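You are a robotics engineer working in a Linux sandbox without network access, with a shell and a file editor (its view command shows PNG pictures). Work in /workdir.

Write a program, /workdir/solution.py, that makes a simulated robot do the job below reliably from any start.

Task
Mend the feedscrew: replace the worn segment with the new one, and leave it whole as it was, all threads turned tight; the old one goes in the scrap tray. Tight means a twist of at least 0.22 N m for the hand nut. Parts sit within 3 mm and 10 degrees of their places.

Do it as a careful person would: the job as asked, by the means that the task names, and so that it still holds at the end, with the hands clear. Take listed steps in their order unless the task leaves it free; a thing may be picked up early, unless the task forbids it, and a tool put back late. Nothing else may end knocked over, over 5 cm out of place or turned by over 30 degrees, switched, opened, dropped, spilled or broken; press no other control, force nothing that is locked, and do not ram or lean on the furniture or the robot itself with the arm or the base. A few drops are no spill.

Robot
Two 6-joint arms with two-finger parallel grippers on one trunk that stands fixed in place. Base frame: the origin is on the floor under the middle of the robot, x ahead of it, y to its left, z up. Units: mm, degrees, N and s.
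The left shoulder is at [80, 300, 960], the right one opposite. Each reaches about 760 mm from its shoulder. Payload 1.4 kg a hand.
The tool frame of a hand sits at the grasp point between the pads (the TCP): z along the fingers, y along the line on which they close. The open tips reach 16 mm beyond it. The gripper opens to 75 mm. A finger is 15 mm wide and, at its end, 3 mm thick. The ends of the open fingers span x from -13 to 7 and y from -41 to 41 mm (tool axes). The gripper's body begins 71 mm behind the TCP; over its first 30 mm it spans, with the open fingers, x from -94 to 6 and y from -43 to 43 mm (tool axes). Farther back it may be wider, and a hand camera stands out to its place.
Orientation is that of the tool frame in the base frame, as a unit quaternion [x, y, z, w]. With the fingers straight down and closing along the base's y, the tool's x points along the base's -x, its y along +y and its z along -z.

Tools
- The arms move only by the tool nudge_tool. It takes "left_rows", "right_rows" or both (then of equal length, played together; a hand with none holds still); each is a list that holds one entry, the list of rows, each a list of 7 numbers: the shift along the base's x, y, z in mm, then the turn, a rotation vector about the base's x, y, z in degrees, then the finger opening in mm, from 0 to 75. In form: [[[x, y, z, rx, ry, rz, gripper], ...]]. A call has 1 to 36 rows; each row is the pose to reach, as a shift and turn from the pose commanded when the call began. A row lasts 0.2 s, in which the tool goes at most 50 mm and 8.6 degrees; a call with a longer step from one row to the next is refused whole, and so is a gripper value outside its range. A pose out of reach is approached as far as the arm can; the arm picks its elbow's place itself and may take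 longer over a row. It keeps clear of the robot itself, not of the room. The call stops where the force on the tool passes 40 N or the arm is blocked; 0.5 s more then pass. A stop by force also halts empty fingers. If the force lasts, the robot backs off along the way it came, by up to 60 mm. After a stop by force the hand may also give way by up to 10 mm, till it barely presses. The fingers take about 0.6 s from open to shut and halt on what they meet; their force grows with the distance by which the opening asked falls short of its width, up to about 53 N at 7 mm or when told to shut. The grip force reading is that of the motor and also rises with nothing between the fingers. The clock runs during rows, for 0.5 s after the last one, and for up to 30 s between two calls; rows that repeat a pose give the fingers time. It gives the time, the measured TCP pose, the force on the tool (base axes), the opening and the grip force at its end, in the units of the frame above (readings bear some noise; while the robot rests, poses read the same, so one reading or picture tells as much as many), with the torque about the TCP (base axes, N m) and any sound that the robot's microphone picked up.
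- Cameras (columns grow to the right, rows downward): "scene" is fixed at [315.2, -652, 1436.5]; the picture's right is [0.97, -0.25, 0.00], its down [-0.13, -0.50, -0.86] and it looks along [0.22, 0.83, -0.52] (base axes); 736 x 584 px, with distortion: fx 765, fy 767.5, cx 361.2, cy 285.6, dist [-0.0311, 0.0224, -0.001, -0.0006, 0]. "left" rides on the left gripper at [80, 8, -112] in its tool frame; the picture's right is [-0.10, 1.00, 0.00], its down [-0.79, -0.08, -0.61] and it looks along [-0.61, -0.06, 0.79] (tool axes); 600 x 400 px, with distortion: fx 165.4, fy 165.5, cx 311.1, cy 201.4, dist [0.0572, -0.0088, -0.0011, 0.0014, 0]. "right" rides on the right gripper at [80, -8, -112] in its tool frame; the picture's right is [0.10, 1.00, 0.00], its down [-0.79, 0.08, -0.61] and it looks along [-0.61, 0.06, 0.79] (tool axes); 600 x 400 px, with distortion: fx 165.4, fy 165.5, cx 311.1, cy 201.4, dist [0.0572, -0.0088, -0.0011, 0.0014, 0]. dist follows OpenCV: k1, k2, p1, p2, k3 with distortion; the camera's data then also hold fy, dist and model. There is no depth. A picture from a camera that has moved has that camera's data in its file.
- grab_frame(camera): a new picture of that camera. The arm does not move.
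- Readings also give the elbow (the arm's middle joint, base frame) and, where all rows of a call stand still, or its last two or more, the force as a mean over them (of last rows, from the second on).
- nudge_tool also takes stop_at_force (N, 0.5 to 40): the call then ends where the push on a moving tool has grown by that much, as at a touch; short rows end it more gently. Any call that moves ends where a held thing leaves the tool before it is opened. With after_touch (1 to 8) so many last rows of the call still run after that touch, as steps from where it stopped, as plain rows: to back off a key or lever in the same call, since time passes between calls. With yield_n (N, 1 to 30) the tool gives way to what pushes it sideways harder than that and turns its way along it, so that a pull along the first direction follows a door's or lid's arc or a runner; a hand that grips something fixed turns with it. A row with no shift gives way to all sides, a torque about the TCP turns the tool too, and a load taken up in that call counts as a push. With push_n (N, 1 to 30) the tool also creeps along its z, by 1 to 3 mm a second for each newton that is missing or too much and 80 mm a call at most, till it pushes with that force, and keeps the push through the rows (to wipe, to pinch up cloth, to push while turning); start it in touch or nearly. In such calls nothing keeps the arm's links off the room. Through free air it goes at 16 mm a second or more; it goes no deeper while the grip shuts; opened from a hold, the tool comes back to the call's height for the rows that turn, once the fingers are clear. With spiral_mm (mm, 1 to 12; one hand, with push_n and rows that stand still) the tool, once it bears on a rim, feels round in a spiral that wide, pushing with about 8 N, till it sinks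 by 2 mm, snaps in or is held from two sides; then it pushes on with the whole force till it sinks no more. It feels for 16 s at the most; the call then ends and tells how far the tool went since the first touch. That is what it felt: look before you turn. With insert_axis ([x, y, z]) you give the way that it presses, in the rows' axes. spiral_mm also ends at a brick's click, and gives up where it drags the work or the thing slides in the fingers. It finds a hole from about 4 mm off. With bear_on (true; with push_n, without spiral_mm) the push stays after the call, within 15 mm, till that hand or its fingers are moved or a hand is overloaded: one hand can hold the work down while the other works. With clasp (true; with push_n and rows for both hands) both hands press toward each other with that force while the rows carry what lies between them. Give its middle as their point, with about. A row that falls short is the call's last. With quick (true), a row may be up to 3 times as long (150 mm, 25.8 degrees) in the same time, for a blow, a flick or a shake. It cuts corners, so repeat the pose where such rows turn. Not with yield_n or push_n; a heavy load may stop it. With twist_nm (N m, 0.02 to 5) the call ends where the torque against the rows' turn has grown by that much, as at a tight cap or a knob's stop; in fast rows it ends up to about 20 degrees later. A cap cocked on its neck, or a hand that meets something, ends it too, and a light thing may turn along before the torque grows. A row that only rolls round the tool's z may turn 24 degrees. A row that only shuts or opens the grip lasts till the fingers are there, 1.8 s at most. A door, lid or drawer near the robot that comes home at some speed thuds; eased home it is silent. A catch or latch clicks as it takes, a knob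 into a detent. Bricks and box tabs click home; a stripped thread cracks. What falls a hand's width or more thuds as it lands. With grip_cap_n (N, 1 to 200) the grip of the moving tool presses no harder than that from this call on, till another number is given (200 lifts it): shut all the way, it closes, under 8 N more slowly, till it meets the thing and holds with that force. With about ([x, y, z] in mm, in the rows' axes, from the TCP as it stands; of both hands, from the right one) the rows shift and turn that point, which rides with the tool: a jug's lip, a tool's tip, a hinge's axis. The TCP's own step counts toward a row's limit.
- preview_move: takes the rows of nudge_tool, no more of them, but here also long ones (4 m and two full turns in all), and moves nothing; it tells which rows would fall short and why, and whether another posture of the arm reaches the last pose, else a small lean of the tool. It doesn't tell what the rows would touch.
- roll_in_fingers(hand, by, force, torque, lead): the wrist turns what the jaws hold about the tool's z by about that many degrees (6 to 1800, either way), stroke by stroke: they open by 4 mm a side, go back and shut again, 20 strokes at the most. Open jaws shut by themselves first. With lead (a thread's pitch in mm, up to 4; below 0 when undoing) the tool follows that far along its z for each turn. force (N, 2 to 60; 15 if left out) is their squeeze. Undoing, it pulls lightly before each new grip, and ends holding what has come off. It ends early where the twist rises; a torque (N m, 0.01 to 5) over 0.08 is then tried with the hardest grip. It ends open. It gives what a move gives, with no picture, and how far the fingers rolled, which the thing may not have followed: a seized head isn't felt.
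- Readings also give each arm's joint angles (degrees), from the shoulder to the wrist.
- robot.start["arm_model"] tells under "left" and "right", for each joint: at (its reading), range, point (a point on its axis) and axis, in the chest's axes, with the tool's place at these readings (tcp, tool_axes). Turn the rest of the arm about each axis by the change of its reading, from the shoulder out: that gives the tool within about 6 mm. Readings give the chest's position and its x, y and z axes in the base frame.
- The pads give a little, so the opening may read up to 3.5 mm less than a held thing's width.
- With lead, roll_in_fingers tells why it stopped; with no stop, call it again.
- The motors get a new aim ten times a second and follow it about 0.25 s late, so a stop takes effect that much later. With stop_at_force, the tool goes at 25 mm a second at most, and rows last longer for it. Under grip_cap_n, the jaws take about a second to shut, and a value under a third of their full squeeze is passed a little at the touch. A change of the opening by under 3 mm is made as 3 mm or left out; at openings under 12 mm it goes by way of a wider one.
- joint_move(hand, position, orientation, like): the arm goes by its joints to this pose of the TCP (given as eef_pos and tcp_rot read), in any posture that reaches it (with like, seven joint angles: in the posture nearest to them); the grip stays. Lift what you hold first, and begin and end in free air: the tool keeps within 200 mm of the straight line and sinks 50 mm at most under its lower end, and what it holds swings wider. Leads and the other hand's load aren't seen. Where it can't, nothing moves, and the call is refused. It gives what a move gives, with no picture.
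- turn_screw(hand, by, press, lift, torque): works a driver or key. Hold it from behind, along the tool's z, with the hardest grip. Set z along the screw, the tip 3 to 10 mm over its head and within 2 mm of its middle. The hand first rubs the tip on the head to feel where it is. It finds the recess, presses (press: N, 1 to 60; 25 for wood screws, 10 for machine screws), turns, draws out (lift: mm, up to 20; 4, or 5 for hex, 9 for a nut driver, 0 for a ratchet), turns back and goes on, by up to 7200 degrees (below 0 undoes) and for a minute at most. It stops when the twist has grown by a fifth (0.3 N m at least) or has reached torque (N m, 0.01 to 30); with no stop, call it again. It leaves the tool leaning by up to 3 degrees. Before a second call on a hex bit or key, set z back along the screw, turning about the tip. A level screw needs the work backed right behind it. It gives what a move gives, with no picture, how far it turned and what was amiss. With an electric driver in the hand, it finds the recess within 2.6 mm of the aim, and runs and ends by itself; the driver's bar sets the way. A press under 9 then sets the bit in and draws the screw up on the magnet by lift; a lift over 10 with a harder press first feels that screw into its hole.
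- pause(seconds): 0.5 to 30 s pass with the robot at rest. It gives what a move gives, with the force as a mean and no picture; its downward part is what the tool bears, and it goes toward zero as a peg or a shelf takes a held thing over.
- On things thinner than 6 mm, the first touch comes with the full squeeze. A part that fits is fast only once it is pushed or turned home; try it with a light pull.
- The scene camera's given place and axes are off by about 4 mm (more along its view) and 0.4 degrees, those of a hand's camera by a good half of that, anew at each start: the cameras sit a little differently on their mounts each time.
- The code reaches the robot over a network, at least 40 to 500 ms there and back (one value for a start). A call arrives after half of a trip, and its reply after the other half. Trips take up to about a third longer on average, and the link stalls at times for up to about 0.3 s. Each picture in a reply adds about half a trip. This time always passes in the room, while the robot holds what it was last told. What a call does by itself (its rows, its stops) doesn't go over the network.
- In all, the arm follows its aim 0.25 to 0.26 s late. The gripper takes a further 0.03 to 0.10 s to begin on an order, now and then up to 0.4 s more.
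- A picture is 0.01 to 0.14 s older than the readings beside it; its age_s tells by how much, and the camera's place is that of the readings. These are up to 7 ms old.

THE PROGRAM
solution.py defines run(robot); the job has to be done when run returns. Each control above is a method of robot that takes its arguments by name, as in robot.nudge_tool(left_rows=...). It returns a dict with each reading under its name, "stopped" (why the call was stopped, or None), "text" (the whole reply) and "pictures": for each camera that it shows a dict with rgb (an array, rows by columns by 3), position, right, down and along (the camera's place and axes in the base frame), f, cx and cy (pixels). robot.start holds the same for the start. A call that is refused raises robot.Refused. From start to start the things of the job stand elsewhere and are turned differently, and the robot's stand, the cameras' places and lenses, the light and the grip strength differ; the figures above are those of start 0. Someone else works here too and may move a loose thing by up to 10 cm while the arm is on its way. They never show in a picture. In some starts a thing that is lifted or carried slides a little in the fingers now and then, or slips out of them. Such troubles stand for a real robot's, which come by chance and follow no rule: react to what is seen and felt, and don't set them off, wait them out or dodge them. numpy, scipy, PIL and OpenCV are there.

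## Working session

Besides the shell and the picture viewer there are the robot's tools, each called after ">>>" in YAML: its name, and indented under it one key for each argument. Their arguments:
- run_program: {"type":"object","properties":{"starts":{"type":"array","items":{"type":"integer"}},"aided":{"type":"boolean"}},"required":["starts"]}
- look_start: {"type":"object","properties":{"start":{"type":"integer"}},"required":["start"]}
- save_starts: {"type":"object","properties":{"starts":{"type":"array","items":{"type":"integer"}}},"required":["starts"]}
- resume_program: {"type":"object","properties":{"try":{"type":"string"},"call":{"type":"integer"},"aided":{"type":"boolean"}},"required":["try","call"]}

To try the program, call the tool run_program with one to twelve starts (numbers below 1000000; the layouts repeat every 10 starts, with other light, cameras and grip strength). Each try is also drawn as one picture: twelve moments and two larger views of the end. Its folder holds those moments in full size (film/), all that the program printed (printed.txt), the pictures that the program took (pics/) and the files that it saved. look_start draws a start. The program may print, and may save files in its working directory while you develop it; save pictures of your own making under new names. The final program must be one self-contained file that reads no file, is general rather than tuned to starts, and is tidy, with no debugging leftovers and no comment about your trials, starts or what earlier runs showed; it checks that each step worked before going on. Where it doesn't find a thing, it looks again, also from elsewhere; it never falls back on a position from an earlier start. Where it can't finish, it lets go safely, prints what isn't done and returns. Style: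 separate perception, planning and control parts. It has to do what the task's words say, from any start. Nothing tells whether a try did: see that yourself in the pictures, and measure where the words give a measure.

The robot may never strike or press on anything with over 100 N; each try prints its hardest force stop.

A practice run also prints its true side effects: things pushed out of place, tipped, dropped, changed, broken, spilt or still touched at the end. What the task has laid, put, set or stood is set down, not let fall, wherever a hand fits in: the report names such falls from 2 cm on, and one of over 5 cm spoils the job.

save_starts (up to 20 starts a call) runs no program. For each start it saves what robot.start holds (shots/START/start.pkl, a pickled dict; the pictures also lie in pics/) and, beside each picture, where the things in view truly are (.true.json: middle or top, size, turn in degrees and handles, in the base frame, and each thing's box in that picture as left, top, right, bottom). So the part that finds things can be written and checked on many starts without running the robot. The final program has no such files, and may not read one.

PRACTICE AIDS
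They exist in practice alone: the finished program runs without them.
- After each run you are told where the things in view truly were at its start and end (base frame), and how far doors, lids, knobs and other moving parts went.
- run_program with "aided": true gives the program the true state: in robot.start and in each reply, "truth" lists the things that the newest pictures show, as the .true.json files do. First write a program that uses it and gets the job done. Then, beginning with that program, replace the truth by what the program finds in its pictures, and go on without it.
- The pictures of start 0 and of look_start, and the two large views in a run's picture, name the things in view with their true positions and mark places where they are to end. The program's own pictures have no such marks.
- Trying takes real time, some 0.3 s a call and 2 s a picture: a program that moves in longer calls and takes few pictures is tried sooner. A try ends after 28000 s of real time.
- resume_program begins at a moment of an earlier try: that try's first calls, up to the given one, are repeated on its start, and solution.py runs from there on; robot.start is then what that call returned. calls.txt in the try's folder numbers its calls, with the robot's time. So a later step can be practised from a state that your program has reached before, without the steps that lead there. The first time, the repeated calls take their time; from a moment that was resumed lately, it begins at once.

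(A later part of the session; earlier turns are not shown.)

```bash
cd /workdir; cat src/a_base.py src/b_view.py
```

```text
"""Replace the worn segment of a feedscrew that stands on its mandrel.

The left arm does the job with its fingers tilted outward. It first calibrates itself on
the mandrel, then unscrews the hand nut, lays the parts above the worn segment on the
table, puts the worn one in the scrap tray, stacks everything again and tightens the nut.

Units are mm, degrees, N and s. A pose is a 4 x 4 matrix in the base frame. A part's own
frame sits in the middle of its underside, with x toward its white dot.
"""
import copy
import itertools
from dataclasses import dataclass

import cv2
import numpy as np
from scipy.ndimage import gaussian_filter1d, map_coordinates
from scipy.spatial.transform import Rotation

# ======================================================================================
# Dimensions and geometry
# ======================================================================================

TABLE = 740.0                 # height of the bench
PLATE_HALF, PLATE_TOP = 65.0, 16.8
STACK_FOOT, STUD_TOP = 28.0, 172.0      # over the mandrel's underside
SEGMENTS, SEGMENT_HEIGHT = 4, 28.3
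COLLAR_HEIGHT = 16.0
COLLAR_SEAT = STACK_FOOT + SEGMENTS * SEGMENT_HEIGHT
NUT_SEAT = COLLAR_SEAT + COLLAR_HEIGHT
NUT_TRAVEL, NUT_PITCH = 8.0, 1.25       # the thread, from tight to loose
DOT_RADIUS = 14.0
TRAY_HALF, TRAY_FLOOR, TRAY_RIM = (60.0, 50.0), 4.0, 28.0
OPEN = 75.0
UP = np.array([0.0, 0.0, 1.0])


class Trouble(Exception):
    """A step could not be done."""


def turn(vector):
    """Rotation matrix of a rotation vector in degrees."""
    return cv2.Rodrigues(np.radians(np.asarray(vector, float)))[0]


def turn_vector(matrix):
    return np.degrees(Rotation.from_matrix(matrix[:3, :3]).as_rotvec())


def frame(position=(0, 0, 0), rotation=None):
    pose = np.eye(4)
    pose[:3, 3] = position
    if rotation is not None:
        pose[:3, :3] = rotation
    return pose


def upright(x, y, z, yaw=0.0):
    return frame((x, y, z), turn((0, 0, yaw)))


def nudge(six):
    """Pose of a shift (first three numbers) and a turn (last three)."""
    return frame(six[:3], turn(six[3:]))


def inverse(pose):
    return frame(-pose[:3, :3].T @ pose[:3, 3], pose[:3, :3].T)


def carry(pose, points):
    return np.asarray(points, float) @ pose[:3, :3].T + pose[:3, 3]


def raised(pose, height):
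    return frame(height * UP) @ pose


def between(first, second, share):
    swing = turn_vector(second[:3, :3] @ first[:3, :3].T)
    return frame(first[:3, 3] + share * (second[:3, 3] - first[:3, 3]),
                 turn(share * swing) @ first[:3, :3])


def unit(vectors):
    return vectors / np.maximum(np.linalg.norm(vectors, axis=-1, keepdims=True), 1e-9)


def heading(azimuth):
    return np.array([np.cos(np.radians(azimuth)), np.sin(np.radians(azimuth)), 0.0])


def bearing(vector):
    return np.degrees(np.arctan2(vector[1], vector[0]))


def wrap(angle):
    return (angle + 180.0) % 360.0 - 180.0


def yaw_of(pose):
    return bearing(pose[:3, 0])


def lean_of(pose):
    return np.degrees(np.arccos(np.clip(pose[2, 2], -1, 1)))


def apart(first, second):
    """Distance of two poses along the table."""
    return np.linalg.norm(first[:2, 3] - second[:2, 3])


def hand_pose(position, azimuth, tilt):
    """Tool pose with the fingers tilted from straight down toward an azimuth."""
    return frame(position, turn((0, 0, azimuth)) @ turn((0, -tilt, 0)) @ np.diag([-1.0, 1, -1]))


def azimuth_of(tool):
    return bearing(tool[:3, 1]) - 90.0


def solve(residuals, spread, guess=None, noise=1.0, outlier=np.inf, steps=4):
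    """Robust least squares with a zero-mean prior; gives the optimum and its information."""
    spread = np.asarray(spread, float)
    x = np.zeros(len(spread)) if guess is None else np.array(guess, float)
    for _ in range(steps):
        r = residuals(x)
        slope = np.array([residuals(x + step) - r for step in 0.01 * np.eye(len(x))]).T / 0.01
        weight = 1 / (1 + (r / outlier) ** 2) / noise ** 2
        information = slope.T @ (weight[:, None] * slope) + np.diag(spread ** -2.0)
        x -= np.linalg.solve(information, slope.T @ (weight * r) + x / spread ** 2)
    return x, information


class Kinematics:
    """The arm as its motors read it."""

    JOINTS = [0, 1, 3, 4, 5, 6]
    LEAST_ELBOW = 12.0

    def __init__(self, start, hand):
        model = start["arm_model"][hand]
        chest = frame(start["chest position"], np.array(start["chest axes"]).T)
        self.home = np.array(model["at"])[self.JOINTS]
        self.limits = np.array(model["range"], float)[self.JOINTS]
        self.limits[2, 0] = max(self.limits[2, 0], self.LEAST_ELBOW)
        self.points = carry(chest, np.array(model["point"])[self.JOINTS])
        self.axes = unit(np.array(model["axis"])[self.JOINTS] @ chest[:3, :3].T)
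        tool_axes = chest[:3, :3] @ np.array(model["tool_axes"]).T
        self.tool = frame(carry(chest, model["tcp"]), Rotation.from_matrix(tool_axes).as_matrix())

    def chain(self, joints):
        """Tool pose, and a point on each joint's axis with its direction."""
        rotation, shift, points, axes = np.eye(3), np.zeros(3), [], []
        for point, axis, angle in zip(self.points, self.axes, joints - self.home):
            points.append(rotation @ point + shift)
            axes.append(rotation @ axis)
            rotation = rotation @ turn(axis * angle)
            shift = points[-1] - rotation @ point
        return frame(shift, rotation) @ self.tool, np.array(points), np.array(axes)

    def pose(self, joints):
        return self.chain(joints)[0]

    def joints(self, goal, seed):
        """Joint angles for a tool pose, regardless of their limits; None if out of reach."""
        joints = np.array(seed, float)
        for _ in range(30):
            tool, points, axes = self.chain(joints)
            swing = cv2.Rodrigues(goal[:3, :3] @ tool[:3, :3].T)[0].ravel()
            error = np.r_[goal[:3, 3] - tool[:3, 3], 200 * swing]
            if error @ error < 1e-3:
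                return joints
            slope = np.vstack([np.cross(axes, tool[:3, 3] - points).T, 200 * axes.T])
            step = np.degrees(np.linalg.solve(slope.T @ slope + 9 * np.eye(6), slope.T @ error))
            joints += step * min(1.0, 25 / np.abs(step).max())
            joints[2] = max(joints[2], 0.5 * self.LEAST_ELBOW)
        return None

    def room(self, joints):
        """How far the joints are from their nearest limit."""
        return min((joints - self.limits[:, 0]).min(), (self.limits[:, 1] - joints).min())

    def read(self, reply, hand):
        """Joint angles of a reply, refined by its finer reading of the tool pose."""
        rough = np.array(reply[hand + "_joint angles"])[self.JOINTS]
        rotation = Rotation.from_quat(reply[hand + "_tcp_rot"]).as_matrix()
        fine = self.joints(frame(reply[hand + "_eef_pos"], rotation), rough)
        return rough if fine is None else fine


class HandModel:
    """Where the tool and its camera truly are, given the joint readings."""

    MOUNT = frame((79.6, 8.2, -111.5), turn((-28.46, -31.34, 91.75)))
    SAG_ARMS = np.array([np.inf, 400, 400, 100, 100, np.inf])
    USUAL_SAG = np.array([0, 0.25, 0.6, 0.6, 0.5, 0])

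    def __init__(self, kinematics):
        self.kinematics = kinematics
        self.offsets, self.sag = np.zeros(6), np.zeros(6)
        self.shift = np.zeros(3)
        self.mount = self.MOUNT

    def bend(self, joints):
        """True joint angles less their readings: an offset and a sag under the hand's weight."""
        tool, points, axes = self.kinematics.chain(joints)
        moments = (np.cross(carry(tool, (0, 0, -150)) - points, -UP) * axes).sum(1)
        return self.offsets + self.sag * moments / self.SAG_ARMS

    def tool(self, joints):
        return frame(self.shift) @ self.kinematics.pose(joints + self.bend(joints))

    def camera(self, joints):
        return self.tool(joints) @ self.mount

    def joints(self, tool, seed):
        """The readings at which the tool truly has this pose; None if out of reach."""
        true = self.kinematics.joints(frame(-self.shift) @ tool, seed)
        return None if true is None else true - self.bend(true - self.offsets)


# ======================================================================================
# Perception: pictures, shapes and edge fitting
# ======================================================================================

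class View:
    """A picture of the hand camera, with the readings at which it was taken."""

    def __init__(self, picture, joints, opening):
        self.joints, self.opening = joints, opening
        self.focal = np.array([picture["f"], picture.get("fy", picture["f"])], float)
        self.centre = np.array([picture["cx"], picture["cy"]], float)
        self.distortion = np.array(picture.get("dist", [0] * 5), float)
        red, green, blue = cv2.split(cv2.GaussianBlur(picture["rgb"].astype(np.float32), (0, 0), 0.7))
        self.size = np.array(red.shape[::-1])
        self.light = (red + green + blue) / 3
        self.blue = blue - (red + green) / 2
        self.cool = np.log((blue + 8) / ((red + green) / 2 + 8))
        self.red = np.log((red + 8) / ((green + blue) / 2 + 8))

    @staticmethod
    def blend(views):
        """One view in which only what rides with the camera stays dark."""
        blended = copy.copy(views[0])
        blended.light = np.percentile([view.light for view in views], 65, axis=0)
        return blended

    def project(self, points):
        """Pixels of points in the camera's frame."""
        depth = np.maximum(points[..., 2], 1.0)
        x, y = np.clip(points[..., 0] / depth, -2, 2), np.clip(points[..., 1] / depth, -2, 2)
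        k1, k2, p1, p2, k3 = self.distortion
        r2 = x * x + y * y
        near = np.minimum(r2, 5.0)
        gain = 1 + near * (k1 + near * (k2 + near * k3))
        flat = np.stack([x * gain + 2 * p1 * x * y + p2 * (r2 + 2 * x * x),
                         y * gain + p1 * (r2 + 2 * y * y) + 2 * p2 * x * y], -1)
        return flat * self.focal + self.centre

    def rays(self, pixels):
        """Directions of pixels in the camera's frame, of unit depth."""
        flat = ((np.asarray(pixels, float) - self.centre) / self.focal).reshape(-1, 1, 2)
        flat = cv2.undistortPointsIter(flat, np.eye(3), self.distortion, None, None, (3, 40, 1e-8))
        return np.c_[flat.reshape(-1, 2), np.ones(len(flat))]

    def on_level(self, camera, pixels, height):
        """Where the rays of pixels meet a level plane; far away if they do not."""
        rays = self.rays(pixels) @ camera[:3, :3].T
        return camera[:3, 3] + rays * ((height - camera[2, 3]) / np.minimum(rays[:, 2], -1e-3))[:, None]

    def shows(self, pixels, border=3):
        return ((pixels >= border) & (pixels < self.size - border - 1)).all(-1)


def sample(image, pixels):
    return map_coordinates(image, [pixels[..., 1], pixels[..., 0]], order=1, mode="nearest")


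def blobs(mask):
    """Middle and area of each connected part of a mask."""
    _, _, stats, middles = cv2.connectedComponentsWithStats(mask.astype(np.uint8))
    return list(zip(middles[1:], stats[1:, cv2.CC_STAT_AREA]))


@dataclass
class Edges:
    """Points of a model, the pixels at which their edges were seen, and the normals there."""

    points: np.ndarray
    pixels: np.ndarray
    normals: np.ndarray

    def __add__(self, other):
        return Edges(*(np.vstack(pair) for pair in zip(vars(self).values(), vars(other).values())))

    def __len__(self):
        return len(self.points)

    def only(self, keep):
        return Edges(self.points[keep], self.pixels[keep], self.normals[keep])

    def misfit(self, view, pose):
        """Distances in pixels, with the model at a pose in the camera's frame."""
        return ((view.project(carry(pose, self.points)) - self.pixels) * self.normals).sum(1)

    def agreeing(self, view, pose, within=0.7):
        return int((np.abs(self.misfit(view, pose)) < within).sum())

    def snapped(self, view, image, reach, least, most=np.inf, either=False):
        """Move each pixel along its normal to the steepest fall of the image."""
        kept = self.only(view.shows(self.pixels))
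        steps = np.arange(-reach - 3, reach + 3.01, 0.5)
        line = kept.pixels[:, None] + steps[:, None] * kept.normals[:, None]
        side = (kept.normals[:, ::-1] * [-1, 1])[:, None]
        profile = sum(sample(image, line + k * side) for k in (-1, 0, 1)) / 3
        fall = -2 * gaussian_filter1d(profile, 1.6, axis=1, order=1)
        fall = np.abs(fall) if either else fall
        best = fall[:, 6:-6].argmax(1) + 6
        before, peak, after = (fall[np.arange(len(best)), best + k] for k in (-1, 0, 1))
        fraction = 0.5 * (before - after) / np.minimum(before - 2 * peak + after, -1e-9)
        offset = steps[best] + 0.5 * np.clip(fraction, -1, 1)
        found = Edges(kept.points, kept.pixels + offset[:, None] * kept.normals, kept.normals)
        return found.only((peak >= np.maximum(before, after)) & (peak > least) & (peak < most))


def line_edges(view, pose, points, along, outward):
    """Expected edges of model lines, given their direction and their outer side."""
    pixels = view.project(carry(pose, points))
    normals = unit(view.project(carry(pose, points + along)) - pixels)[:, ::-1] * [-1, 1]
    outer = view.project(carry(pose, points + outward)) - pixels
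    return Edges(points, pixels, normals * np.sign((outer * normals).sum(1))[:, None])


def ring_edges(view, pose, radius, height, count):
    """Expected edges of a level circle round the model's axis."""
    outward = np.array([heading(a) for a in np.arange(count) * 360.0 / count])
    return line_edges(view, pose, radius * outward + height * UP, 0.1 * np.cross(UP, outward), outward)


def slices(radius_at, bottom, top, levels):
    """A solid as level slices, from its radius at an angle and a height."""
    angle, height = np.meshgrid(np.linspace(0, 2 * np.pi, 72, endpoint=False),
                                np.linspace(bottom, top, levels))
    radius = radius_at(angle, height)
    return np.stack([radius * np.cos(angle), radius * np.sin(angle), height], -1)


def outline(view, pose, solid, count):
    """Expected edges along the silhouette of a sliced solid."""
    zoom = 8
    in_camera = carry(pose, solid)
    pixels = view.project(in_camera)
    corner = pixels.min((0, 1)) - 2
    zoom = min(zoom, 900 / np.ptp(pixels, axis=(0, 1)).max())
    drawn = np.round((pixels - corner) * zoom).astype(np.int32)
    canvas = np.zeros(drawn.max((0, 1))[::-1] + 4, np.uint8)
    for lower, upper in zip(drawn, drawn[1:]):
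        cv2.fillConvexPoly(canvas, cv2.convexHull(np.vstack([lower, upper])), 1)
    contour = max(cv2.findContours(canvas, cv2.RETR_EXTERNAL, cv2.CHAIN_APPROX_NONE)[0], key=len)[:, 0]
    smooth = gaussian_filter1d(contour.astype(float), 3, axis=0, mode="wrap") / zoom + corner
    along = gaussian_filter1d(contour.astype(float), 8, axis=0, order=1, mode="wrap")
    picked = np.linspace(0, len(contour), count, endpoint=False).astype(int)
    edge, normals = smooth[picked], unit(along[picked])[:, ::-1] * [-1, 1]
    nearest = np.linalg.norm(pixels.reshape(-1, 2) - edge[:, None], axis=2).argmin(1)
    depth = in_camera.reshape(-1, 3)[nearest, 2]
    return Edges(carry(inverse(pose), view.rays(edge) * depth[:, None]), edge, normals)


def track(view, pose_at, spread, find_edges, reaches, guess=None, noise=0.5):
    """Fit a model to its edges, searched ever closer; gives parameters, information and edges."""
    x = np.zeros(len(spread)) if guess is None else guess
    for reach in reaches:
        edges = find_edges(view, pose_at(x), reach)
        x, information = solve(lambda x: edges.misfit(view, pose_at(x)), spread, x,
                               noise * max(1, reach / 3), max(0.4, reach / 4), steps=3)
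    return x, information, edges
```

```bash
cd /workdir; cat src/c_parts.py src/d_mandrel.py
```

```text
# ======================================================================================
# Perception: the loose parts
# ======================================================================================

def flight_radius(angle, height):
    """One right-handed turn of the screw's flight, with its crest half way up at the dot."""
    phase = np.abs(wrap(np.degrees(angle) - 360 * (height / SEGMENT_HEIGHT - 0.5)))
    return np.interp(phase, [0, 25, 75, 135, 180], [26.9, 26.6, 22.6, 18.6, 18.4])


def tray_radius(angle, height):
    x, y = np.cos(angle) / TRAY_HALF[0], np.sin(angle) / TRAY_HALF[1]
    return (x ** 12 + y ** 12) ** (-1 / 12) - 3 * (1 - height / TRAY_RIM)


class Kind:
    """What a kind of thing measures, where it is gripped and how it shows in a picture."""

    keyed = False           # whether its turn about its axis matters
    first_yaws = (0,)

    def mask(self, view, table):
        """Pixels of its colour, given the table's (light, cool)."""
        raise NotImplementedError

    def edges(self, view, pose, reach):
        raise NotImplementedError


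class Segment(Kind):
    radius, height, mask_height, full_count = 27.0, SEGMENT_HEIGHT, 14.0, 60
    width, corner_height, force = 52.5, 3.5, 25
    solid = slices(flight_radius, 0, SEGMENT_HEIGHT, 24)
    keyed = True
    first_yaws = range(0, 360, 60)

    def mask(self, view, table):
        return view.light < 0.45 * table[0]

    def edges(self, view, pose, reach):
        found = outline(view, pose, self.solid, 60).snapped(view, -view.light, reach, 5)
        return found + self.dot(view, pose) if reach <= 2 else found

    @staticmethod
    def dot(view, pose):
        """The white dot as edges that fix both its column and its row, if it shows."""
        place = np.array([DOT_RADIUS, 0, SEGMENT_HEIGHT])
        around = np.mgrid[-5:5.1:0.5, -5:5.1:0.5].reshape(2, -1).T
        pixels = view.project(carry(pose, place + np.c_[around, np.zeros(len(around))]))
        light = sample(view.light, pixels)
        weight = np.maximum(light - 0.5 * (light.max() + np.median(light)), 0)
        steep = -unit(carry(pose, place)) @ pose[:3, 2] > 0.25
        count = 3 if steep and light.max() > 1.6 * np.median(light) + 15 else 0
        middle = weight @ pixels / max(weight.sum(), 1e-9)
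        return Edges(np.tile(place, (2 * count, 1)), np.tile(middle, (2 * count, 1)),
                     np.tile(np.eye(2), (count, 1)))


class WornSegment(Segment):
    keyed = False

    def mask(self, view, table):
        return (view.light < 0.72 * table[0]) & (view.light > 0.35 * table[0]) & (np.abs(view.red) < 0.3)

    def edges(self, view, pose, reach):
        return outline(view, pose, self.solid, 60).snapped(view, view.light, reach, 4, either=True)


class Collar(Kind):
    radius, height, mask_height, full_count = 19.0, COLLAR_HEIGHT, COLLAR_HEIGHT, 60
    width, corner_height, force = 36.8, 4.0, 20
    solid = slices(lambda angle, height: np.full(angle.shape, 19.0), 0, COLLAR_HEIGHT, 9)

    def mask(self, view, table):
        return (view.cool > table[1] + 0.07) & (view.cool < table[1] + 0.4) & (view.light > 0.55 * table[0])

    def edges(self, view, pose, reach):
        rim = ring_edges(view, pose, self.radius, self.height, 30).snapped(view, view.cool, reach, 0.015)
        bore = ring_edges(view, pose, 8.3, self.height, 20).snapped(view, -view.light, min(reach, 4), 8)
        sides = outline(view, pose, self.solid, 30).snapped(view, view.light, reach, 6, either=True)
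        return rim + bore + sides


class Nut(Kind):
    radius, height, mask_height, full_count = 19.0, 24.0, 17.0, 50
    width, corner_height, force = 36.3, 9.0, 25
    solid = slices(lambda angle, height: np.full(angle.shape, 18.5), 10.2, 23.5, 8)

    def mask(self, view, table):
        return view.cool > table[1] + 0.6

    def edges(self, view, pose, reach):
        knob = outline(view, pose, self.solid, 40).snapped(view, view.blue, reach, 6)
        if reach > 2 or -unit(carry(pose, self.height * UP)) @ pose[:3, 2] < 0.35:
            return knob
        return knob + ring_edges(view, pose, 4.0, self.height, 16).snapped(view, -view.light, 2, 4)


class Tray(Kind):
    radius, height, mask_height, full_count = 76.0, TRAY_RIM, 16.0, 60
    solid = slices(tray_radius, 0, TRAY_RIM, 5)
    first_yaws = range(0, 180, 30)

    def mask(self, view, table):
        return view.red > 0.8

    def edges(self, view, pose, reach):
        return outline(view, pose, self.solid, 60).snapped(view, view.red, reach, 0.1)


SEGMENT, WORN, COLLAR, NUT, TRAY = Segment(), WornSegment(), Collar(), Nut(), Tray()


def hand_mask(view, mount):
    """Pixels that the gripper covers in its own camera."""
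    half = view.opening / 2
    finger = np.array([[8, -1, 17], [8, 4, 17], [-5, -1, 17], [-60, -1, -62], [13, 31, -66], [8, -1, -71]])
    body = np.array([[x, y, z] for x in (-40, 30) for y in (-50, 50) for z in (-64, -150)])
    mask = np.zeros(view.light.shape, np.uint8)
    for points in [(finger + [0, half, 0]) * [1, side, 1] for side in (-1, 1)] + [body]:
        pixels = view.project(carry(inverse(mount), points))
        cv2.fillConvexPoly(mask, cv2.convexHull(np.round(pixels).astype(np.int32)), 1)
    return cv2.dilate(mask, np.ones((5, 5), np.uint8)) > 0


def table_colour(view, camera, around):
    """Light and coolness of the table near a place."""
    spots = np.array([around[:2] + r * heading(a)[:2] for r in (70, 100, 130) for a in range(0, 360, 10)])
    pixels = view.project(carry(inverse(camera), np.c_[spots, np.full(len(spots), TABLE)]))
    pixels = pixels[view.shows(pixels)]
    light, cool, red = (sample(image, pixels) for image in (view.light, view.cool, view.red))
    plain = (light > 70) & (np.abs(red) < 0.5) & (np.abs(cool) < 0.6)
    if plain.sum() < 8:
        return np.median(view.light), np.median(view.cool)
    warm = plain & (cool <= np.percentile(cool[plain], 60))
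    return np.median(light[warm]), np.median(cool[warm])


def thick_spots(mask):
    """The pixels deepest inside a mask whose holes are filled, with their depth."""
    closed = cv2.morphologyEx(mask.astype(np.uint8), cv2.MORPH_CLOSE, np.ones((3, 3), np.uint8))
    contours, nesting = cv2.findContours(closed, cv2.RETR_CCOMP, cv2.CHAIN_APPROX_SIMPLE)
    for contour, links in zip(contours, [] if nesting is None else nesting[0]):
        if links[3] >= 0 and cv2.contourArea(contour) < 900:
            cv2.drawContours(closed, [contour], 0, 1, -1)
    depth = cv2.GaussianBlur(cv2.distanceTransform(closed, cv2.DIST_L2, 5), (0, 0), 1.5)
    peaks = (depth >= cv2.dilate(depth, np.ones((11, 11), np.uint8))) & (depth > 2)
    return [(middle, sample(depth, middle[None])[0]) for middle, _ in blobs(peaks)]


def fit_standing(view, camera, kind, place, yaws):
    """Fit a thing that stands near a place; gives its pose and the share of its edges found."""
    to_camera = inverse(camera)
    spread = [20, 20, 0.7, 60 if len(kind.first_yaws) > 1 else 0.01]
    reach = np.clip(0.35 * kind.radius * view.focal[0] / np.linalg.norm(place - camera[:3, 3]), 3, 10)
    best = (None, 0.0)
    for yaw in yaws:
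        def pose_at(x):
            return to_camera @ upright(*(place + x[:3]), yaw + x[3])

        x, _, edges = track(view, pose_at, spread, kind.edges, (reach, reach / 2 + 1, 2, 2))
        share = edges.agreeing(view, pose_at(x)) / kind.full_count
        if share > best[1]:
            best = (camera @ pose_at(x), share)
    return best


def find_standing(view, camera, mount, kind, around, within, others=(), least=0.55):
    """The thing of this kind that stands on the table nearest to a place, or None."""
    mask = kind.mask(view, table_colour(view, camera, around)) & ~hand_mask(view, mount)
    places = []
    for pixel, depth in thick_spots(mask):
        place = view.on_level(camera, [pixel], TABLE + kind.mask_height)[0]
        size = depth * np.linalg.norm(place - camera[:3, 3]) / view.focal[0] / kind.radius
        if 0.2 < size < 1.6 and np.linalg.norm(place[:2] - around[:2]) < within:
            places.append(np.r_[place[:2], TABLE])
    for place in sorted(places, key=lambda place: np.linalg.norm(place[:2] - around[:2]))[:6]:
        pose, share = fit_standing(view, camera, kind, place, kind.first_yaws)
        if share >= least and all(apart(pose, other) > 25 for other in others):
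            return pose
    return None


def fit_held(view, mount, kind, grip):
    """Fit a part between the fingers, from its expected pose in the tool's frame."""
    middle = frame(0.5 * kind.height * UP)
    centre = frame(carry(grip, 0.5 * kind.height * UP))

    def held_at(x):
        swing = centre @ nudge(np.r_[x[:5], 0]) @ inverse(centre)
        return swing @ grip @ middle @ upright(0, 0, 0, x[5]) @ inverse(middle)

    def pose_at(x):
        return inverse(mount) @ held_at(x)

    spread = [4, 1, 4, 1, 5, 5 if isinstance(kind, Segment) else 0.01]
    x, _, edges = track(view, pose_at, spread, kind.edges, (5, 3, 2, 2))
    return held_at(x), edges.agreeing(view, pose_at(x)) / kind.full_count


# ======================================================================================
# Perception: the mandrel, the free table and the hand's calibration
# ======================================================================================

PLATE_NORMALS = np.repeat([heading(a) for a in (0, 90, 180, 270)], 24, axis=0)
PLATE_RIM = (PLATE_HALF * PLATE_NORMALS + PLATE_TOP * UP
             + np.tile(np.linspace(-59, 59, 24), 4)[:, None] * np.cross(UP, PLATE_NORMALS))

# Straight edges of an open finger in the tool's frame: both ends, and the side of the free air.
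FINGER_LINES = [((7.6, 39.5, 13.0), (7.4, 41.7, 2.0), 1),
                ((7.4, 40.5, -3.0), (9.3, 61.2, -58.5), 1),
                ((-8.1, 37.35, 12.3), (-34.9, 37.65, -25.1), -1)]


def plate_edges(view, pose, reach):
    """The rim of the plate's top, which is cooler in colour than the table and its own sides."""
    expected = line_edges(view, pose, PLATE_RIM, np.cross(UP, PLATE_NORMALS), PLATE_NORMALS)
    toward = unit(inverse(pose)[:2, 3] - PLATE_RIM[:, :2])
    passes = -(PLATE_RIM[:, :2] * toward).sum(1)
    hidden = (passes > 0) & (np.linalg.norm(PLATE_RIM[:, :2] + passes[:, None] * toward, axis=1) < 32)
    found = expected.only(~hidden).snapped(view, view.cool, reach, 0.02, 0.14)
    darkest = sample(cv2.erode(view.light, np.ones((5, 5), np.uint8)), found.pixels)
    return found.only(darkest > 0.55 * np.median(darkest)) if len(found) else found


def part_edges(view, pose, reach, kind, height):
    """Edges of a part that sits on the mandrel, in the mandrel's frame."""
    found = kind.edges(view, pose @ frame(height * UP), min(reach, 4))
    return Edges(found.points + height * UP, found.pixels, found.normals)


def whole_mandrel_edges(view, pose, reach):
    return plate_edges(view, pose, reach) + part_edges(view, pose, reach, NUT, NUT_SEAT)


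def plate_contrast(view, pose):
    """How much cooler the picture is just inside the plate's rim than just outside it."""
    inner, outer = (view.project(carry(pose, PLATE_RIM + d * PLATE_NORMALS)) for d in (-7, 7))
    step = np.clip(sample(view.cool, inner) - sample(view.cool, outer), -0.12, 0.12)
    return (step * view.shows(inner) * (sample(view.light, inner) > 70)).mean()


def label_side(view, pose):
    """Brightness of the label's place on each of the plate's four sides."""
    label = np.array([[x, y, PLATE_TOP] for x in (43, 47, 50.5) for y in range(-28, 29, 4)])
    beside = np.array([[x, y, PLATE_TOP] for x in (37, 57) for y in range(-28, 29, 4)])
    gains = []
    for side in range(4):
        on, off = (view.project(carry(pose @ upright(0, 0, 0, 90 * side), p)) for p in (label, beside))
        gain = np.median(sample(view.light, on)) - np.percentile(sample(view.light, off), 75)
        gains.append(max(gain, 0.0) if view.shows(on).mean() > 0.7 else 0.0)
    return np.array(gains)


@dataclass
class Sighting:
    """The camera's pose in the mandrel's frame as one picture gives it, and how surely."""

    view: View
    camera: np.ndarray
    information: np.ndarray
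    count: int


def sight_mandrel(view, camera, near=None):
    """Find the whole mandrel by its nut and plate although the camera's pose is only roughly known."""
    nut_height = TABLE + NUT_SEAT + NUT.mask_height
    guesses = []
    for pixel, area in blobs(view.cool > np.median(view.cool) + 0.55):
        if area < 40:
            continue
        ray = unit(view.rays([pixel])[0])
        distance = 31 / np.sqrt(area) * view.focal[0] / ray[2] ** 1.3
        for lean in itertools.product(range(-8, 9, 2), repeat=2):
            rotation = turn((*lean, 0)) @ camera[:3, :3]
            sight = rotation @ ray
            for length in distance * np.array([0.82, 0.91, 1.0, 1.1, 1.2]):
                nut = camera[:3, 3] + length * sight
                if abs(nut[2] - nut_height) < 22 and (near is None or np.linalg.norm(nut[:2] - near) < 150):
                    to_camera = inverse(frame(camera[:3, 3], rotation))
                    guesses += [to_camera @ upright(*(nut - (nut_height - TABLE) * UP), yaw)
                                for yaw in range(0, 90, 15)]
    if not guesses:
        return None
    start = max(guesses, key=lambda pose: plate_contrast(view, pose))
    return refine_sighting(view, start)


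def refine_sighting(view, start):
    def pose_at(x):
        return inverse(nudge(x)) @ start

    x, information, edges = track(view, pose_at, [30, 30, 30, 10, 10, 10], whole_mandrel_edges,
                                  (10, 6, 3, 2, 2), noise=0.45)
    pose = pose_at(x)
    on_plate = edges.points[:, 2] < STACK_FOOT
    counts = [edges.only(part).agreeing(view, pose) for part in (on_plate, ~on_plate)]
    if counts[0] < 42 or counts[1] < 20:
        return None
    pose = pose @ upright(0, 0, 0, 90 * label_side(view, pose).argmax())
    return Sighting(view, inverse(pose), information, sum(counts))


def finger_edges(view, pose, reach):
    lines = [(np.array(a) * [1, side, 1], np.array(b) * [1, side, 1], side * air)
             for a, b, air in FINGER_LINES for side in (-1, 1)]
    found = []
    for first, last, air in lines:
        points = np.linspace(first, last, int(np.clip(np.linalg.norm(last - first) / 4, 4, 12)))
        expected = line_edges(view, pose, points, unit(last - first), [0, air, 0])
        found.append(expected.snapped(view, -view.light, reach, 12))
    return sum(found[1:], found[0])


def calibrate(model, sightings, mandrel):
    """Fit the hand's model and the mandrel's pose to sightings; gives the pose and their misfits."""
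    fingers = View.blend([sighting.view for sighting in sightings])
    mount_spread = [1.8, 1.8, 3.5, 0.23, 0.23, 0.23]
    mount_guess, mount_information, _ = track(fingers, lambda x: inverse(model.MOUNT @ nudge(x)),
                                              mount_spread, finger_edges, (14, 8, 4, 2), noise=1.0)

    def whitener(information, floor):
        return np.linalg.cholesky(np.linalg.inv(np.linalg.inv(information) + np.diag(floor) ** 2)).T

    weights = [whitener(sighting.information, [0.3] * 3 + [0.07] * 3) for sighting in sightings]
    mount_weight = whitener(mount_information, [0.3] * 3 + [0.01] * 3)
    home = model.kinematics.home

    def misfits(x):
        model.offsets, model.sag = x[:6], model.USUAL_SAG + x[6:12]
        model.shift, model.mount = x[12:15], model.MOUNT @ nudge(x[15:21])
        pose = upright(*(mandrel[:2, 3] + x[21:23]), TABLE, yaw_of(mandrel) + x[23])
        errors = [inverse(pose @ s.camera) @ model.camera(s.view.joints) for s in sightings]
        return pose, np.array([w @ np.r_[e[:3, 3], turn_vector(e)] for w, e in zip(weights, errors)])

    def residuals(x):
        seen = misfits(x)[1].ravel()
        at_home = model.tool(home)[:3, 3] - model.kinematics.pose(home)[:3, 3]
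        return np.r_[seen, mount_weight @ (x[15:21] - mount_guess), at_home / 6]

    spread = [0.7, 1, 1, 3, 3, 3] + [0.01, 0.7, 0.7, 0.5, 0.5, 0.01] + [30] * 3 + [10] * 6 + [100, 100, 30]
    x, _ = solve(residuals, spread, steps=3)
    x, _ = solve(residuals, spread, x, outlier=2.5, steps=4)
    pose, errors = misfits(x)
    return pose, np.sqrt((errors ** 2).mean(1))


def fit_mandrel(view, camera, guess):
    """The mandrel near a guess as the calibrated camera sees its plate, or None."""
    to_camera = inverse(camera)

    def pose_at(x):
        moved = upright(*(guess[:2, 3] + x[6:8]), TABLE, yaw_of(guess) + x[8])
        return inverse(nudge(x[:6])) @ to_camera @ moved

    x, _, edges = track(view, pose_at, [0.6] * 3 + [0.15] * 3 + [15, 15, 8], plate_edges, (8, 4, 2, 2))
    return camera @ pose_at(x) if edges.agreeing(view, pose_at(x)) >= 36 else None


def find_mandrel(view, camera, guess):
    """The mandrel by its plate, at its last pose or anywhere within a push of it; or None."""
    pose = fit_mandrel(view, camera, guess)
    if pose is None:
        to_camera, shifts = inverse(camera), range(-120, 121, 8)
        moved = [upright(guess[0, 3] + x, guess[1, 3] + y, TABLE, yaw_of(guess) + yaw)
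                 for x in shifts for y in shifts for yaw in range(-40, 41, 10)]
        pose = fit_mandrel(view, camera, max(moved, key=lambda m: plate_contrast(view, to_camera @ m)))
    if pose is None:
        return None
    gains = label_side(view, inverse(camera) @ pose)
    return pose @ upright(0, 0, 0, 90 * gains.argmax()) if gains.max() > 2 * gains[0] + 8 else pose


def worn_level(views, cameras, mandrel):
    """Which segment of the stack, counted from below, is the grey one; None if none stands out."""
    greys = np.zeros(SEGMENTS)
    for view, camera in zip(views, cameras):
        facing = bearing(camera[:2, 3] - mandrel[:2, 3])
        for level in range(SEGMENTS):
            skin = [mandrel[:3, 3] + 22 * heading(facing + a) + (STACK_FOOT + SEGMENT_HEIGHT * level + h) * UP
                    for a in range(-40, 41, 10) for h in (8, 12, 16, 20)]
            greys[level] += np.median(sample(view.light, view.project(carry(inverse(camera), skin))))
    return int(greys.argmax()) if greys.max() > 1.4 * np.median(greys) else None


class FreeTable:
    """A map of the places where bare table was seen."""

    CORNER, CELL, SHAPE = np.array([150.0, -350.0]), 4.0, (150, 270)

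    def __init__(self):
        self.bare = np.zeros(self.SHAPE, bool)
        self.room = np.zeros(self.SHAPE)

    def add(self, view, camera, mount, around):
        cells = np.moveaxis(np.indices(self.SHAPE), 0, -1) * self.CELL + self.CORNER
        points = carry(inverse(camera), np.dstack([cells, np.full(self.SHAPE, TABLE)]))
        pixels = view.project(points)
        light, cool = table_colour(view, camera, around)
        smooth_cool, smooth_red = (cv2.GaussianBlur(image, (0, 0), 0.8) for image in (view.cool, view.red))
        like_table = ((np.abs(smooth_cool - cool) < 0.08) & (np.abs(view.light / light - 1) < 0.3)
                      & ~hand_mask(view, mount))
        like_table &= np.abs(smooth_red - np.median(smooth_red[like_table])) < 0.08
        self.bare |= (sample(like_table * 1.0, pixels) > 0.5) & view.shows(pixels) & (points[..., 2] > 50)
        self.room = self.CELL * cv2.distanceTransform(np.pad(self.bare, 1).astype(np.uint8),
                                                      cv2.DIST_L2, 5)[1:-1, 1:-1]

    def room_at(self, place):
        """Radius of bare table round a place."""
        return sample(self.room, ((place[:2] - self.CORNER) / self.CELL)[None, ::-1])[0]
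```

```bash
cd /workdir; cat src/e_plan.py src/f_arm.py
```

```text
# ======================================================================================
# Planning
# ======================================================================================

FINGER_CORNER = np.array([7.0, 0.0, 16.0])      # lowest point of the tilted fingers (tool frame)
USUAL_TILT = 35.0
HOVER = 65.0                                    # height over a grasp from which the table is viewed
ENTRY = STUD_TOP + 8.0                          # height at which a part passes over the stud


@dataclass(eq=False)
class Thing:
    """A part of the job and what is known of it."""

    name: str
    kind: Kind
    pose: np.ndarray
    where: str              # "stack", "table", "hand", "tray" or "lost"
    seat: float = 0.0       # height of its place over the mandrel's underside

    def tilt(self):
        """Tilt of the fingers at which the gripper's body clears the stud with the part seated."""
        under_stud = max(STUD_TOP - self.seat - self.kind.corner_height, 77.0)
        return float(np.clip(np.degrees(np.arccos(77.0 / under_stud)), USUAL_TILT, 57.0))


def grasp_pose(kind, pose, azimuth, tilt):
    """Tool pose at which the pads cover the sides of an upright part."""
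    tool = hand_pose((0, 0, 0), azimuth, tilt)
    corner = pose[:3, 3] + kind.corner_height * UP - 0.5 * heading(azimuth)
    return frame(corner - tool[:3, :3] @ FINGER_CORNER) @ tool


def stand_off(mandrel, azimuth, tilt, back=85.0, height=None):
    """Tool pose from which the camera sees the plate and the stack."""
    height = 190 - 3.5 * (tilt - USUAL_TILT) if height is None else height
    return hand_pose(np.r_[mandrel[:2, 3], TABLE + height] - back * heading(azimuth), azimuth, tilt)


def tilt_of(tool):
    return np.degrees(np.arctan2(tool[:3, 2] @ heading(azimuth_of(tool)), -tool[2, 2]))


class Planner:
    """Chooses poses and ways that the arm reaches and that keep clear of the things."""

    MARGIN = 3.5            # degrees left to each joint's limit
    BODY = np.array([[x, y, -90, 22] for x in (-75, -45, -15) for y in (-25, 25)]
                    + [[-43, 0, -130, 42], [-43, 0, -180, 42], [90, 8, -125, 17], [60, 5, -125, 10],
                       [30, 0, -125, 15]], float)
    FINGER = np.array([[3, 2, 12, 4], [-5, 4, -8, 11], [-12, 9, -35, 19], [2, 18, -62, 12]], float)

    def __init__(self, model):
        self.model = model
        self.base = model.kinematics.points[0]
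        self.free_table = FreeTable()
        self.mandrel = None
        self.things = []

    def outward(self, pose):
        """Azimuth from the arm's base to a pose."""
        return bearing(pose[:3, 3] - self.base)

    def reach(self, tool, seed=None):
        """Joint readings for a tool pose, or None if it is not well within reach."""
        if seed is None:
            seed = np.array([-self.outward(tool), 15, 110, 35, 90, 0])
        joints = self.model.joints(tool, seed)
        return joints if joints is not None and self.model.kinematics.room(joints) >= self.MARGIN else None

    def posts(self, but=(), stack=True):
        """The things as upright cylinders: x, y, radius and top."""
        posts = [(*thing.pose[:2, 3], thing.kind.radius, TABLE + thing.kind.height)
                 for thing in self.things if thing.where == "table" and thing not in but]
        if self.mandrel is not None:
            corners = carry(self.mandrel, [(x, y, 0) for x in (-33, 33) for y in (-33, 33)])
            posts += [(*corner[:2], 46, TABLE + PLATE_TOP) for corner in corners]
            if stack:
                posts.append((*self.mandrel[:2, 3], SEGMENT.radius + 1, TABLE + STUD_TOP + 18))
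        return np.array(posts, float).reshape(-1, 4)

    def balls(self, joints, opening, load=None):
        """The forearm, the hand and its load as balls: x, y, z and radius."""
        tool = self.model.tool(joints)
        axes = self.model.kinematics.chain(joints)[1]
        balls = [self.BODY] + [(self.FINGER + [0, opening / 2, 0, 0]) * [1, side, 1, 1] for side in (-1, 1)]
        if load is not None:
            kind, grip = load
            rim = [(kind.radius - 6) * heading(a) + 6 * UP for a in range(0, 360, 45)]
            balls.append(np.c_[carry(grip, rim), np.full(len(rim), 6.0)])
        balls = np.vstack(balls)
        arm = np.c_[[axes[4], axes[3], (axes[3] + axes[2]) / 2], [48, 48, 45]]
        return np.vstack([np.c_[carry(tool, balls[:, :3]), balls[:, 3]], arm])

    @staticmethod
    def gap(balls, posts):
        """Least distance between balls and cylinders."""
        aside = np.linalg.norm(balls[:, None, :2] - posts[:, :2], axis=2) - posts[:, 2]
        above = balls[:, None, 2] - posts[:, 3]
        outside = np.hypot(np.maximum(aside, 0), np.maximum(above, 0))
        return (outside - balls[:, 3:]).min(initial=np.inf)

    def clear(self, tools, posts, opening=OPEN, load=None, least=10.0):
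        """Whether all these tool poses are within reach and clear of the cylinders."""
        joints = None
        for tool in tools:
            joints = self.reach(tool, joints)
            if joints is None:
                return False
            balls = self.balls(joints, opening, load)
            if self.gap(balls, posts) < least or (balls[:len(self.BODY)] @ [0, 0, 1, -1]).min() < TABLE + 5:
                return False
        return True

    def route(self, start, goal, opening, load):
        """Joint waypoints from start to goal that keep clear of the table and the things."""
        posts = np.vstack([self.posts(), [0, 0, 1e4, TABLE]])

        def gap(joints):
            return self.gap(self.balls(joints, opening, load), posts)

        def lifted(joints, height, back):
            tool = self.model.tool(joints)
            shift = max(height - tool[2, 3], 0) * UP - back * heading(self.outward(tool))
            return self.reach(frame(shift) @ tool, joints)

        wanted, best = min(25.0, gap(start) - 1, gap(goal) - 1), (-np.inf, [goal])
        detours = [(0, 0, 0)] + [(TABLE + h, a, b) for h in (110, 160, 225, 260)
                                 for a, b in ((0, 0), (50, 0), (0, 50), (50, 50))]
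        for height, first_back, last_back in detours:
            way = [start, lifted(start, height, first_back), lifted(goal, height, last_back), goal]
            if any(joints is None for joints in way):
                continue
            least = min(gap(joints) for a, b in zip(way, way[1:])
                        for joints in np.linspace(a, b, 2 + int(np.abs(b - a).max() / 2.5)))
            if least >= wanted:
                return way[1:]
            best = max(best, (least, way[1:]), key=lambda option: option[0])
        if best[0] < min(wanted, 5.0):
            raise Trouble("no clear way for the arm")
        return best[1]

    def azimuths(self, pose, most=60):
        """Hand azimuths at a place, the easiest first."""
        return [self.outward(pose) + d for d in sorted(range(-most, most + 1, 5), key=abs)]

    def fits_mandrel(self, thing, grip, yaw):
        """Whether a part held so can be put on or taken off the mandrel at this yaw."""
        tools = [upright(*self.mandrel[:2, 3], TABLE + height, yaw) @ inverse(grip)
                 for height in (ENTRY + 10, thing.seat)]
        azimuth = azimuth_of(tools[0])
        return (abs(wrap(azimuth - self.outward(self.mandrel))) <= 50
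                and self.clear(tools + [stand_off(self.mandrel, azimuth, tilt_of(tools[0]))],
                               self.posts(stack=False)))

    def stack_grasp(self, thing):
        """Azimuth and tilt at which to take a part off the mandrel."""
        seated = self.mandrel @ frame(thing.seat * UP)
        for tilt, azimuth in itertools.product(thing.tilt() + np.array([0, 5, 10]), self.azimuths(seated, 45)):
            grip = inverse(grasp_pose(thing.kind, seated, azimuth, tilt)) @ seated
            if self.fits_mandrel(thing, grip, yaw_of(seated)):
                return azimuth, tilt
        raise Trouble(f"the {thing.name} is out of reach on the mandrel")

    def can_grasp(self, thing, pose, azimuth, tilt):
        tool = grasp_pose(thing.kind, pose, azimuth, tilt)
        return self.clear([raised(tool, HOVER), tool], self.posts(but=[thing]))

    def mounting_grasp(self, thing, pose):
        """Azimuth and tilt of a grasp on the table that also puts the part on the mandrel; or None."""
        outward = self.outward(self.mandrel)
        swing = wrap(yaw_of(self.mandrel) - yaw_of(pose))

        def awkwardness(azimuth):
            at_mandrel = wrap(azimuth + swing - outward) if thing.kind.keyed else 0
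            return wrap(azimuth - self.outward(pose)) ** 2 + 2 * at_mandrel ** 2

        for tilt in thing.tilt() + np.array([0, 5]):
            for azimuth in sorted(self.azimuths(pose), key=awkwardness):
                grip = inverse(grasp_pose(thing.kind, pose, azimuth, tilt)) @ pose
                yaw = yaw_of(pose) + (swing if thing.kind.keyed else outward - azimuth)
                if self.fits_mandrel(thing, grip, yaw) and self.can_grasp(thing, pose, azimuth, tilt):
                    return azimuth, tilt
        return None

    def table_grasp(self, thing, ahead=0.0):
        """Azimuth and tilt of any grasp on the table, as near as may be to outward plus an angle."""
        options = itertools.product(self.azimuths(thing.pose, 70), (30, 20, 40, 10, 48))
        wanted = self.outward(thing.pose) + ahead
        for azimuth, tilt in sorted(options, key=lambda o: abs(o[0] - wanted) + 1.5 * abs(o[1] - 30)):
            if self.can_grasp(thing, thing.pose, azimuth, tilt):
                return azimuth, tilt
        raise Trouble(f"the {thing.name} is out of reach on the table")

    def free_spots(self, thing):
        """Bare places on the table, clear of the other things, the handiest first."""
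        posts = self.posts(but=[thing])
        spots = []
        for radius, azimuth in itertools.product(range(280, 561, 20), range(-60, 46, 3)):
            spot = frame(np.r_[self.base[:2], TABLE] + radius * heading(azimuth))
            bare = self.free_table.room_at(spot[:3, 3]) - thing.kind.radius
            spare = (np.linalg.norm(posts[:, :2] - spot[:2, 3], axis=1) - posts[:, 2]).min() - thing.kind.radius
            if bare > 18 and spare > 25:
                cost = (apart(spot, self.mandrel) + 0.7 * abs(radius - 430)
                        + 5 * max(45 - bare, 0) + 5 * max(50 - spare, 0))
                spots.append((cost, spot))
        return [spot for _, spot in sorted(spots, key=lambda option: option[0])]

    def can_lay(self, thing, grip, pose):
        tool = pose @ inverse(grip)
        return self.clear([raised(tool, HOVER), tool], self.posts(but=[thing]), least=14)

    def parking(self, thing, grip, keep_open):
        """A pose on the table for a held part that leaves the given tool poses free."""
        lanes = [self.balls(joints, OPEN) for joints in map(self.reach, keep_open) if joints is not None]
        for spot in self.free_spots(thing):
            post = np.array([[*spot[:2, 3], thing.kind.radius, TABLE + thing.kind.height]])
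            if any(self.gap(lane, post) < 25 for lane in lanes):
                continue
            for azimuth in self.azimuths(spot, 30)[::3]:
                pose = spot @ upright(0, 0, 0, azimuth - azimuth_of(inverse(grip)))
                if self.can_lay(thing, grip, pose):
                    return pose
        raise Trouble(f"no free place on the table for the {thing.name}")

    def swing_to_mount(self, thing, spot):
        """The turn after which a part at this spot would face the hand as it must on the mandrel."""
        if not thing.kind.keyed:
            return 0.0
        return wrap(yaw_of(self.mandrel) - self.outward(self.mandrel) + self.outward(spot) - yaw_of(thing.pose))

    def staging(self, thing, grip, held_azimuth):
        """A pose on the table for a held part from which it is nearer to being mounted."""
        best = None
        for spot in self.free_spots(thing)[:120:3]:
            swing = self.swing_to_mount(thing, spot)
            if self.mounting_grasp(thing, spot @ upright(0, 0, 0, yaw_of(thing.pose) + swing)) is None:
                continue
            for azimuth in sorted(self.azimuths(spot), key=lambda a: abs(wrap(a - held_azimuth - swing))):
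                pose = spot @ upright(0, 0, 0, azimuth - azimuth_of(inverse(grip)))
                left = abs(wrap(azimuth - held_azimuth - swing)) if thing.kind.keyed else 0
                if self.can_lay(thing, grip, pose):
                    if left < 45:
                        return pose
                    best = min(best or (left, pose), (left, pose), key=lambda option: option[0])
                    break
        if best is None:
            raise Trouble(f"no free place on the table to turn the {thing.name}")
        return best[1]

    def into_tray(self, thing, grip, tray):
        """Tool pose at which a held part stands in the tray, as near its middle as the arm reaches."""
        posts = self.posts(but=[tray])
        toward = unit(np.r_[self.base[:2] - tray.pose[:2, 3], 0])
        for steeper, nearer, azimuth in itertools.product((0, 5, 10, 16), (0, 8, 16), self.azimuths(tray.pose, 40)):
            spot = np.r_[tray.pose[:2, 3], TABLE + TRAY_FLOOR] + nearer * toward
            spot[2] += thing.kind.radius * np.sin(np.radians(steeper)) + 0.6 * max(steeper - 5, 0)
            tipped = frame(spot, turn(steeper * np.cross(heading(azimuth), UP)))
            tool = tipped @ upright(0, 0, 0, azimuth - azimuth_of(inverse(grip))) @ inverse(grip)
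            if self.clear([raised(tool, 40), tool], posts):
                return tool
        raise Trouble("the scrap tray is out of reach")

    def stroke(self, nut_pose, tilt):
        """The least and the greatest azimuth through which the hand can turn the nut."""
        outward, ends = self.outward(nut_pose), []
        for side in (-1, 1):
            angle = 0
            while angle < 60 and self.clear(
                    [grasp_pose(NUT, raised(nut_pose, height), outward + side * (angle + 5), tilt)
                     for height in (0, NUT_TRAVEL + 8)], self.posts(stack=False)):
                angle += 5
            ends.append(outward + side * angle)
        return ends


# ======================================================================================
# Control
# ======================================================================================

class Dropped(Trouble):
    """The fingers no longer hold their part."""


def paced(rows):
    """Shares of a way that takes this many rows at full speed, easing in and out."""
    count = int(np.ceil(rows + min(2.0, 4 * rows))) or 1
    speeds = np.minimum(1, np.minimum(np.arange(1, count + 1) / 2, np.arange(count, 0, -1) / 3))
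    return np.cumsum(speeds) / speeds.sum()


class Arm:
    """Moves one soft arm by true tool poses, leading each joint by its friction."""

    STIFFNESS = np.array([80.0, 80, 80, 10, 10, 10])        # N m per radian
    ROW_MM, ROW_DEGREES, MOST_ROWS = 48.0, 8.4, 36

    def __init__(self, robot, hand):
        self.robot, self.hand = robot, hand
        self.kinematics = Kinematics(robot.start, hand)
        self.model = HandModel(self.kinematics)
        self.slack = np.array([0.26, 0.76, 0.58, 0.58, 0.42, 0.36])     # how far friction lets a joint trail
        self.bias, self.sense = np.zeros(6), np.zeros(6)
        self.take(robot.start)
        self.commanded = self.kinematics.pose(self.joints)
        self.opening = min(self.width, OPEN)

    def take(self, reply):
        self.reply = reply
        self.joints = self.kinematics.read(reply, self.hand)
        self.width = reply[self.hand + "_width"]

    @property
    def tool(self):
        return self.model.tool(self.joints)

    @property
    def camera(self):
        return self.model.camera(self.joints)

    def view(self):
        reply = self.robot.grab_frame(camera=self.hand)
        return View(reply["pictures"][self.hand], self.joints, self.width)

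    def send(self, aims, **options):
        """Play commanded poses as rows; False if the robot cut them short."""
        fine = [self.commanded]
        for aim in aims:
            last = fine[-1]
            count = max(np.linalg.norm(aim[:3, 3] - last[:3, 3]) / self.ROW_MM,
                        np.linalg.norm(turn_vector(aim @ inverse(last))) / self.ROW_DEGREES)
            fine += [between(last, aim, share) for share in np.linspace(0, 1, int(count) + 2)[1:]]
        for first in range(1, len(fine), self.MOST_ROWS):
            part = fine[first:first + self.MOST_ROWS]
            rows = [[*map(float, aim[:3, 3] - self.commanded[:3, 3]),
                     *map(float, turn_vector(aim @ inverse(self.commanded))), float(self.opening)]
                    for aim in part]
            self.take(self.robot.nudge_tool(**{self.hand + "_rows": [rows]}, **options))
            self.commanded = part[-1]
            if self.reply["stopped"] or "out of reach" in self.reply["text"]:
                self.commanded = self.kinematics.pose(self.joints + self.bias + self.sense * self.slack)
                return False
        return True

    def deflection(self, joints, force):
        """How far the joints must be commanded ahead for the tool to press with a force."""
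        tool, points, axes = self.kinematics.chain(joints)
        return np.degrees(np.cross(axes, tool[:3, 3] - points) @ force / 1000 / self.STIFFNESS)

    def follow(self, path, free=True, push=0.0, **options):
        """Follow joint readings. In free air, learn from where it ends; else press down by push."""
        before, old_sense = self.joints, self.sense
        farthest, aims = before, []
        for joints in path:
            step = joints - farthest
            self.sense = np.where(np.abs(step) > 0.06, np.sign(step), self.sense)
            farthest = np.where(step * self.sense > 0, joints, farthest)
            lead = self.bias + self.sense * self.slack + self.deflection(joints, -push * UP)
            aims.append(self.kinematics.pose(joints + lead))
        done = self.send(aims + aims[-1:], **options)
        if done and free:
            short = farthest - self.joints
            if np.abs(short).max() > 2.0:
                self.commanded = self.kinematics.pose(self.joints + self.bias + self.sense * self.slack)
            else:
                self.bias += 0.7 * short * (self.sense != 0)
                reversed_ = self.sense * old_sense < 0
                self.slack = np.clip(self.slack + 0.15 * self.sense * short * reversed_, 0.15, 1.2)
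        return done

    def trace(self, tools, **options):
        """Follow true tool poses."""
        path = [self.joints]
        for tool in tools:
            joints = self.model.joints(tool, path[-1])
            if joints is None or self.kinematics.room(joints) < min(1.0, self.kinematics.room(self.joints)):
                raise Trouble("a pose is out of reach")
            path.append(joints)
        return self.follow(path[1:], **options)

    def line(self, goal, speed=30.0, **options):
        """Go straight to a tool pose, at so many mm a row."""
        start = self.tool
        rows = max(np.linalg.norm(goal[:3, 3] - start[:3, 3]) / speed,
                   np.linalg.norm(turn_vector(goal @ inverse(start))) / 6.5)
        return self.trace([between(start, goal, share) for share in paced(rows)], **options)

    def settle(self, goal, within=0.8, speed=30.0):
        """Go straight to a tool pose through free air and correct until it is there."""
        for _ in range(4):
            self.line(goal, speed)
            if np.linalg.norm(self.tool[:3, 3] - goal[:3, 3]) <= within:
                return
        if np.linalg.norm(self.tool[:3, 3] - goal[:3, 3]) > within + 3:
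            raise Trouble("the hand does not get to its place")

    def travel(self, waypoints):
        """Go through joint waypoints in free air."""
        path, last = [], self.joints
        for joints in waypoints:
            poses = [self.kinematics.pose(j) for j in np.linspace(last, joints, 5)]
            rows = sum(max(np.linalg.norm(b[:3, 3] - a[:3, 3]) / 42,
                           np.linalg.norm(turn_vector(b @ inverse(a))) / 7.2) for a, b in zip(poses, poses[1:]))
            if rows > 0.01:
                path += [last + share * (joints - last) for share in paced(rows)]
            last = joints
        return self.follow(path) if path else True

    def fingers(self, opening, force=None):
        """Open or shut the fingers where the hand stands."""
        self.opening = opening
        self.send([self.commanded] * 2, **({} if force is None else {"grip_cap_n": force}))
```

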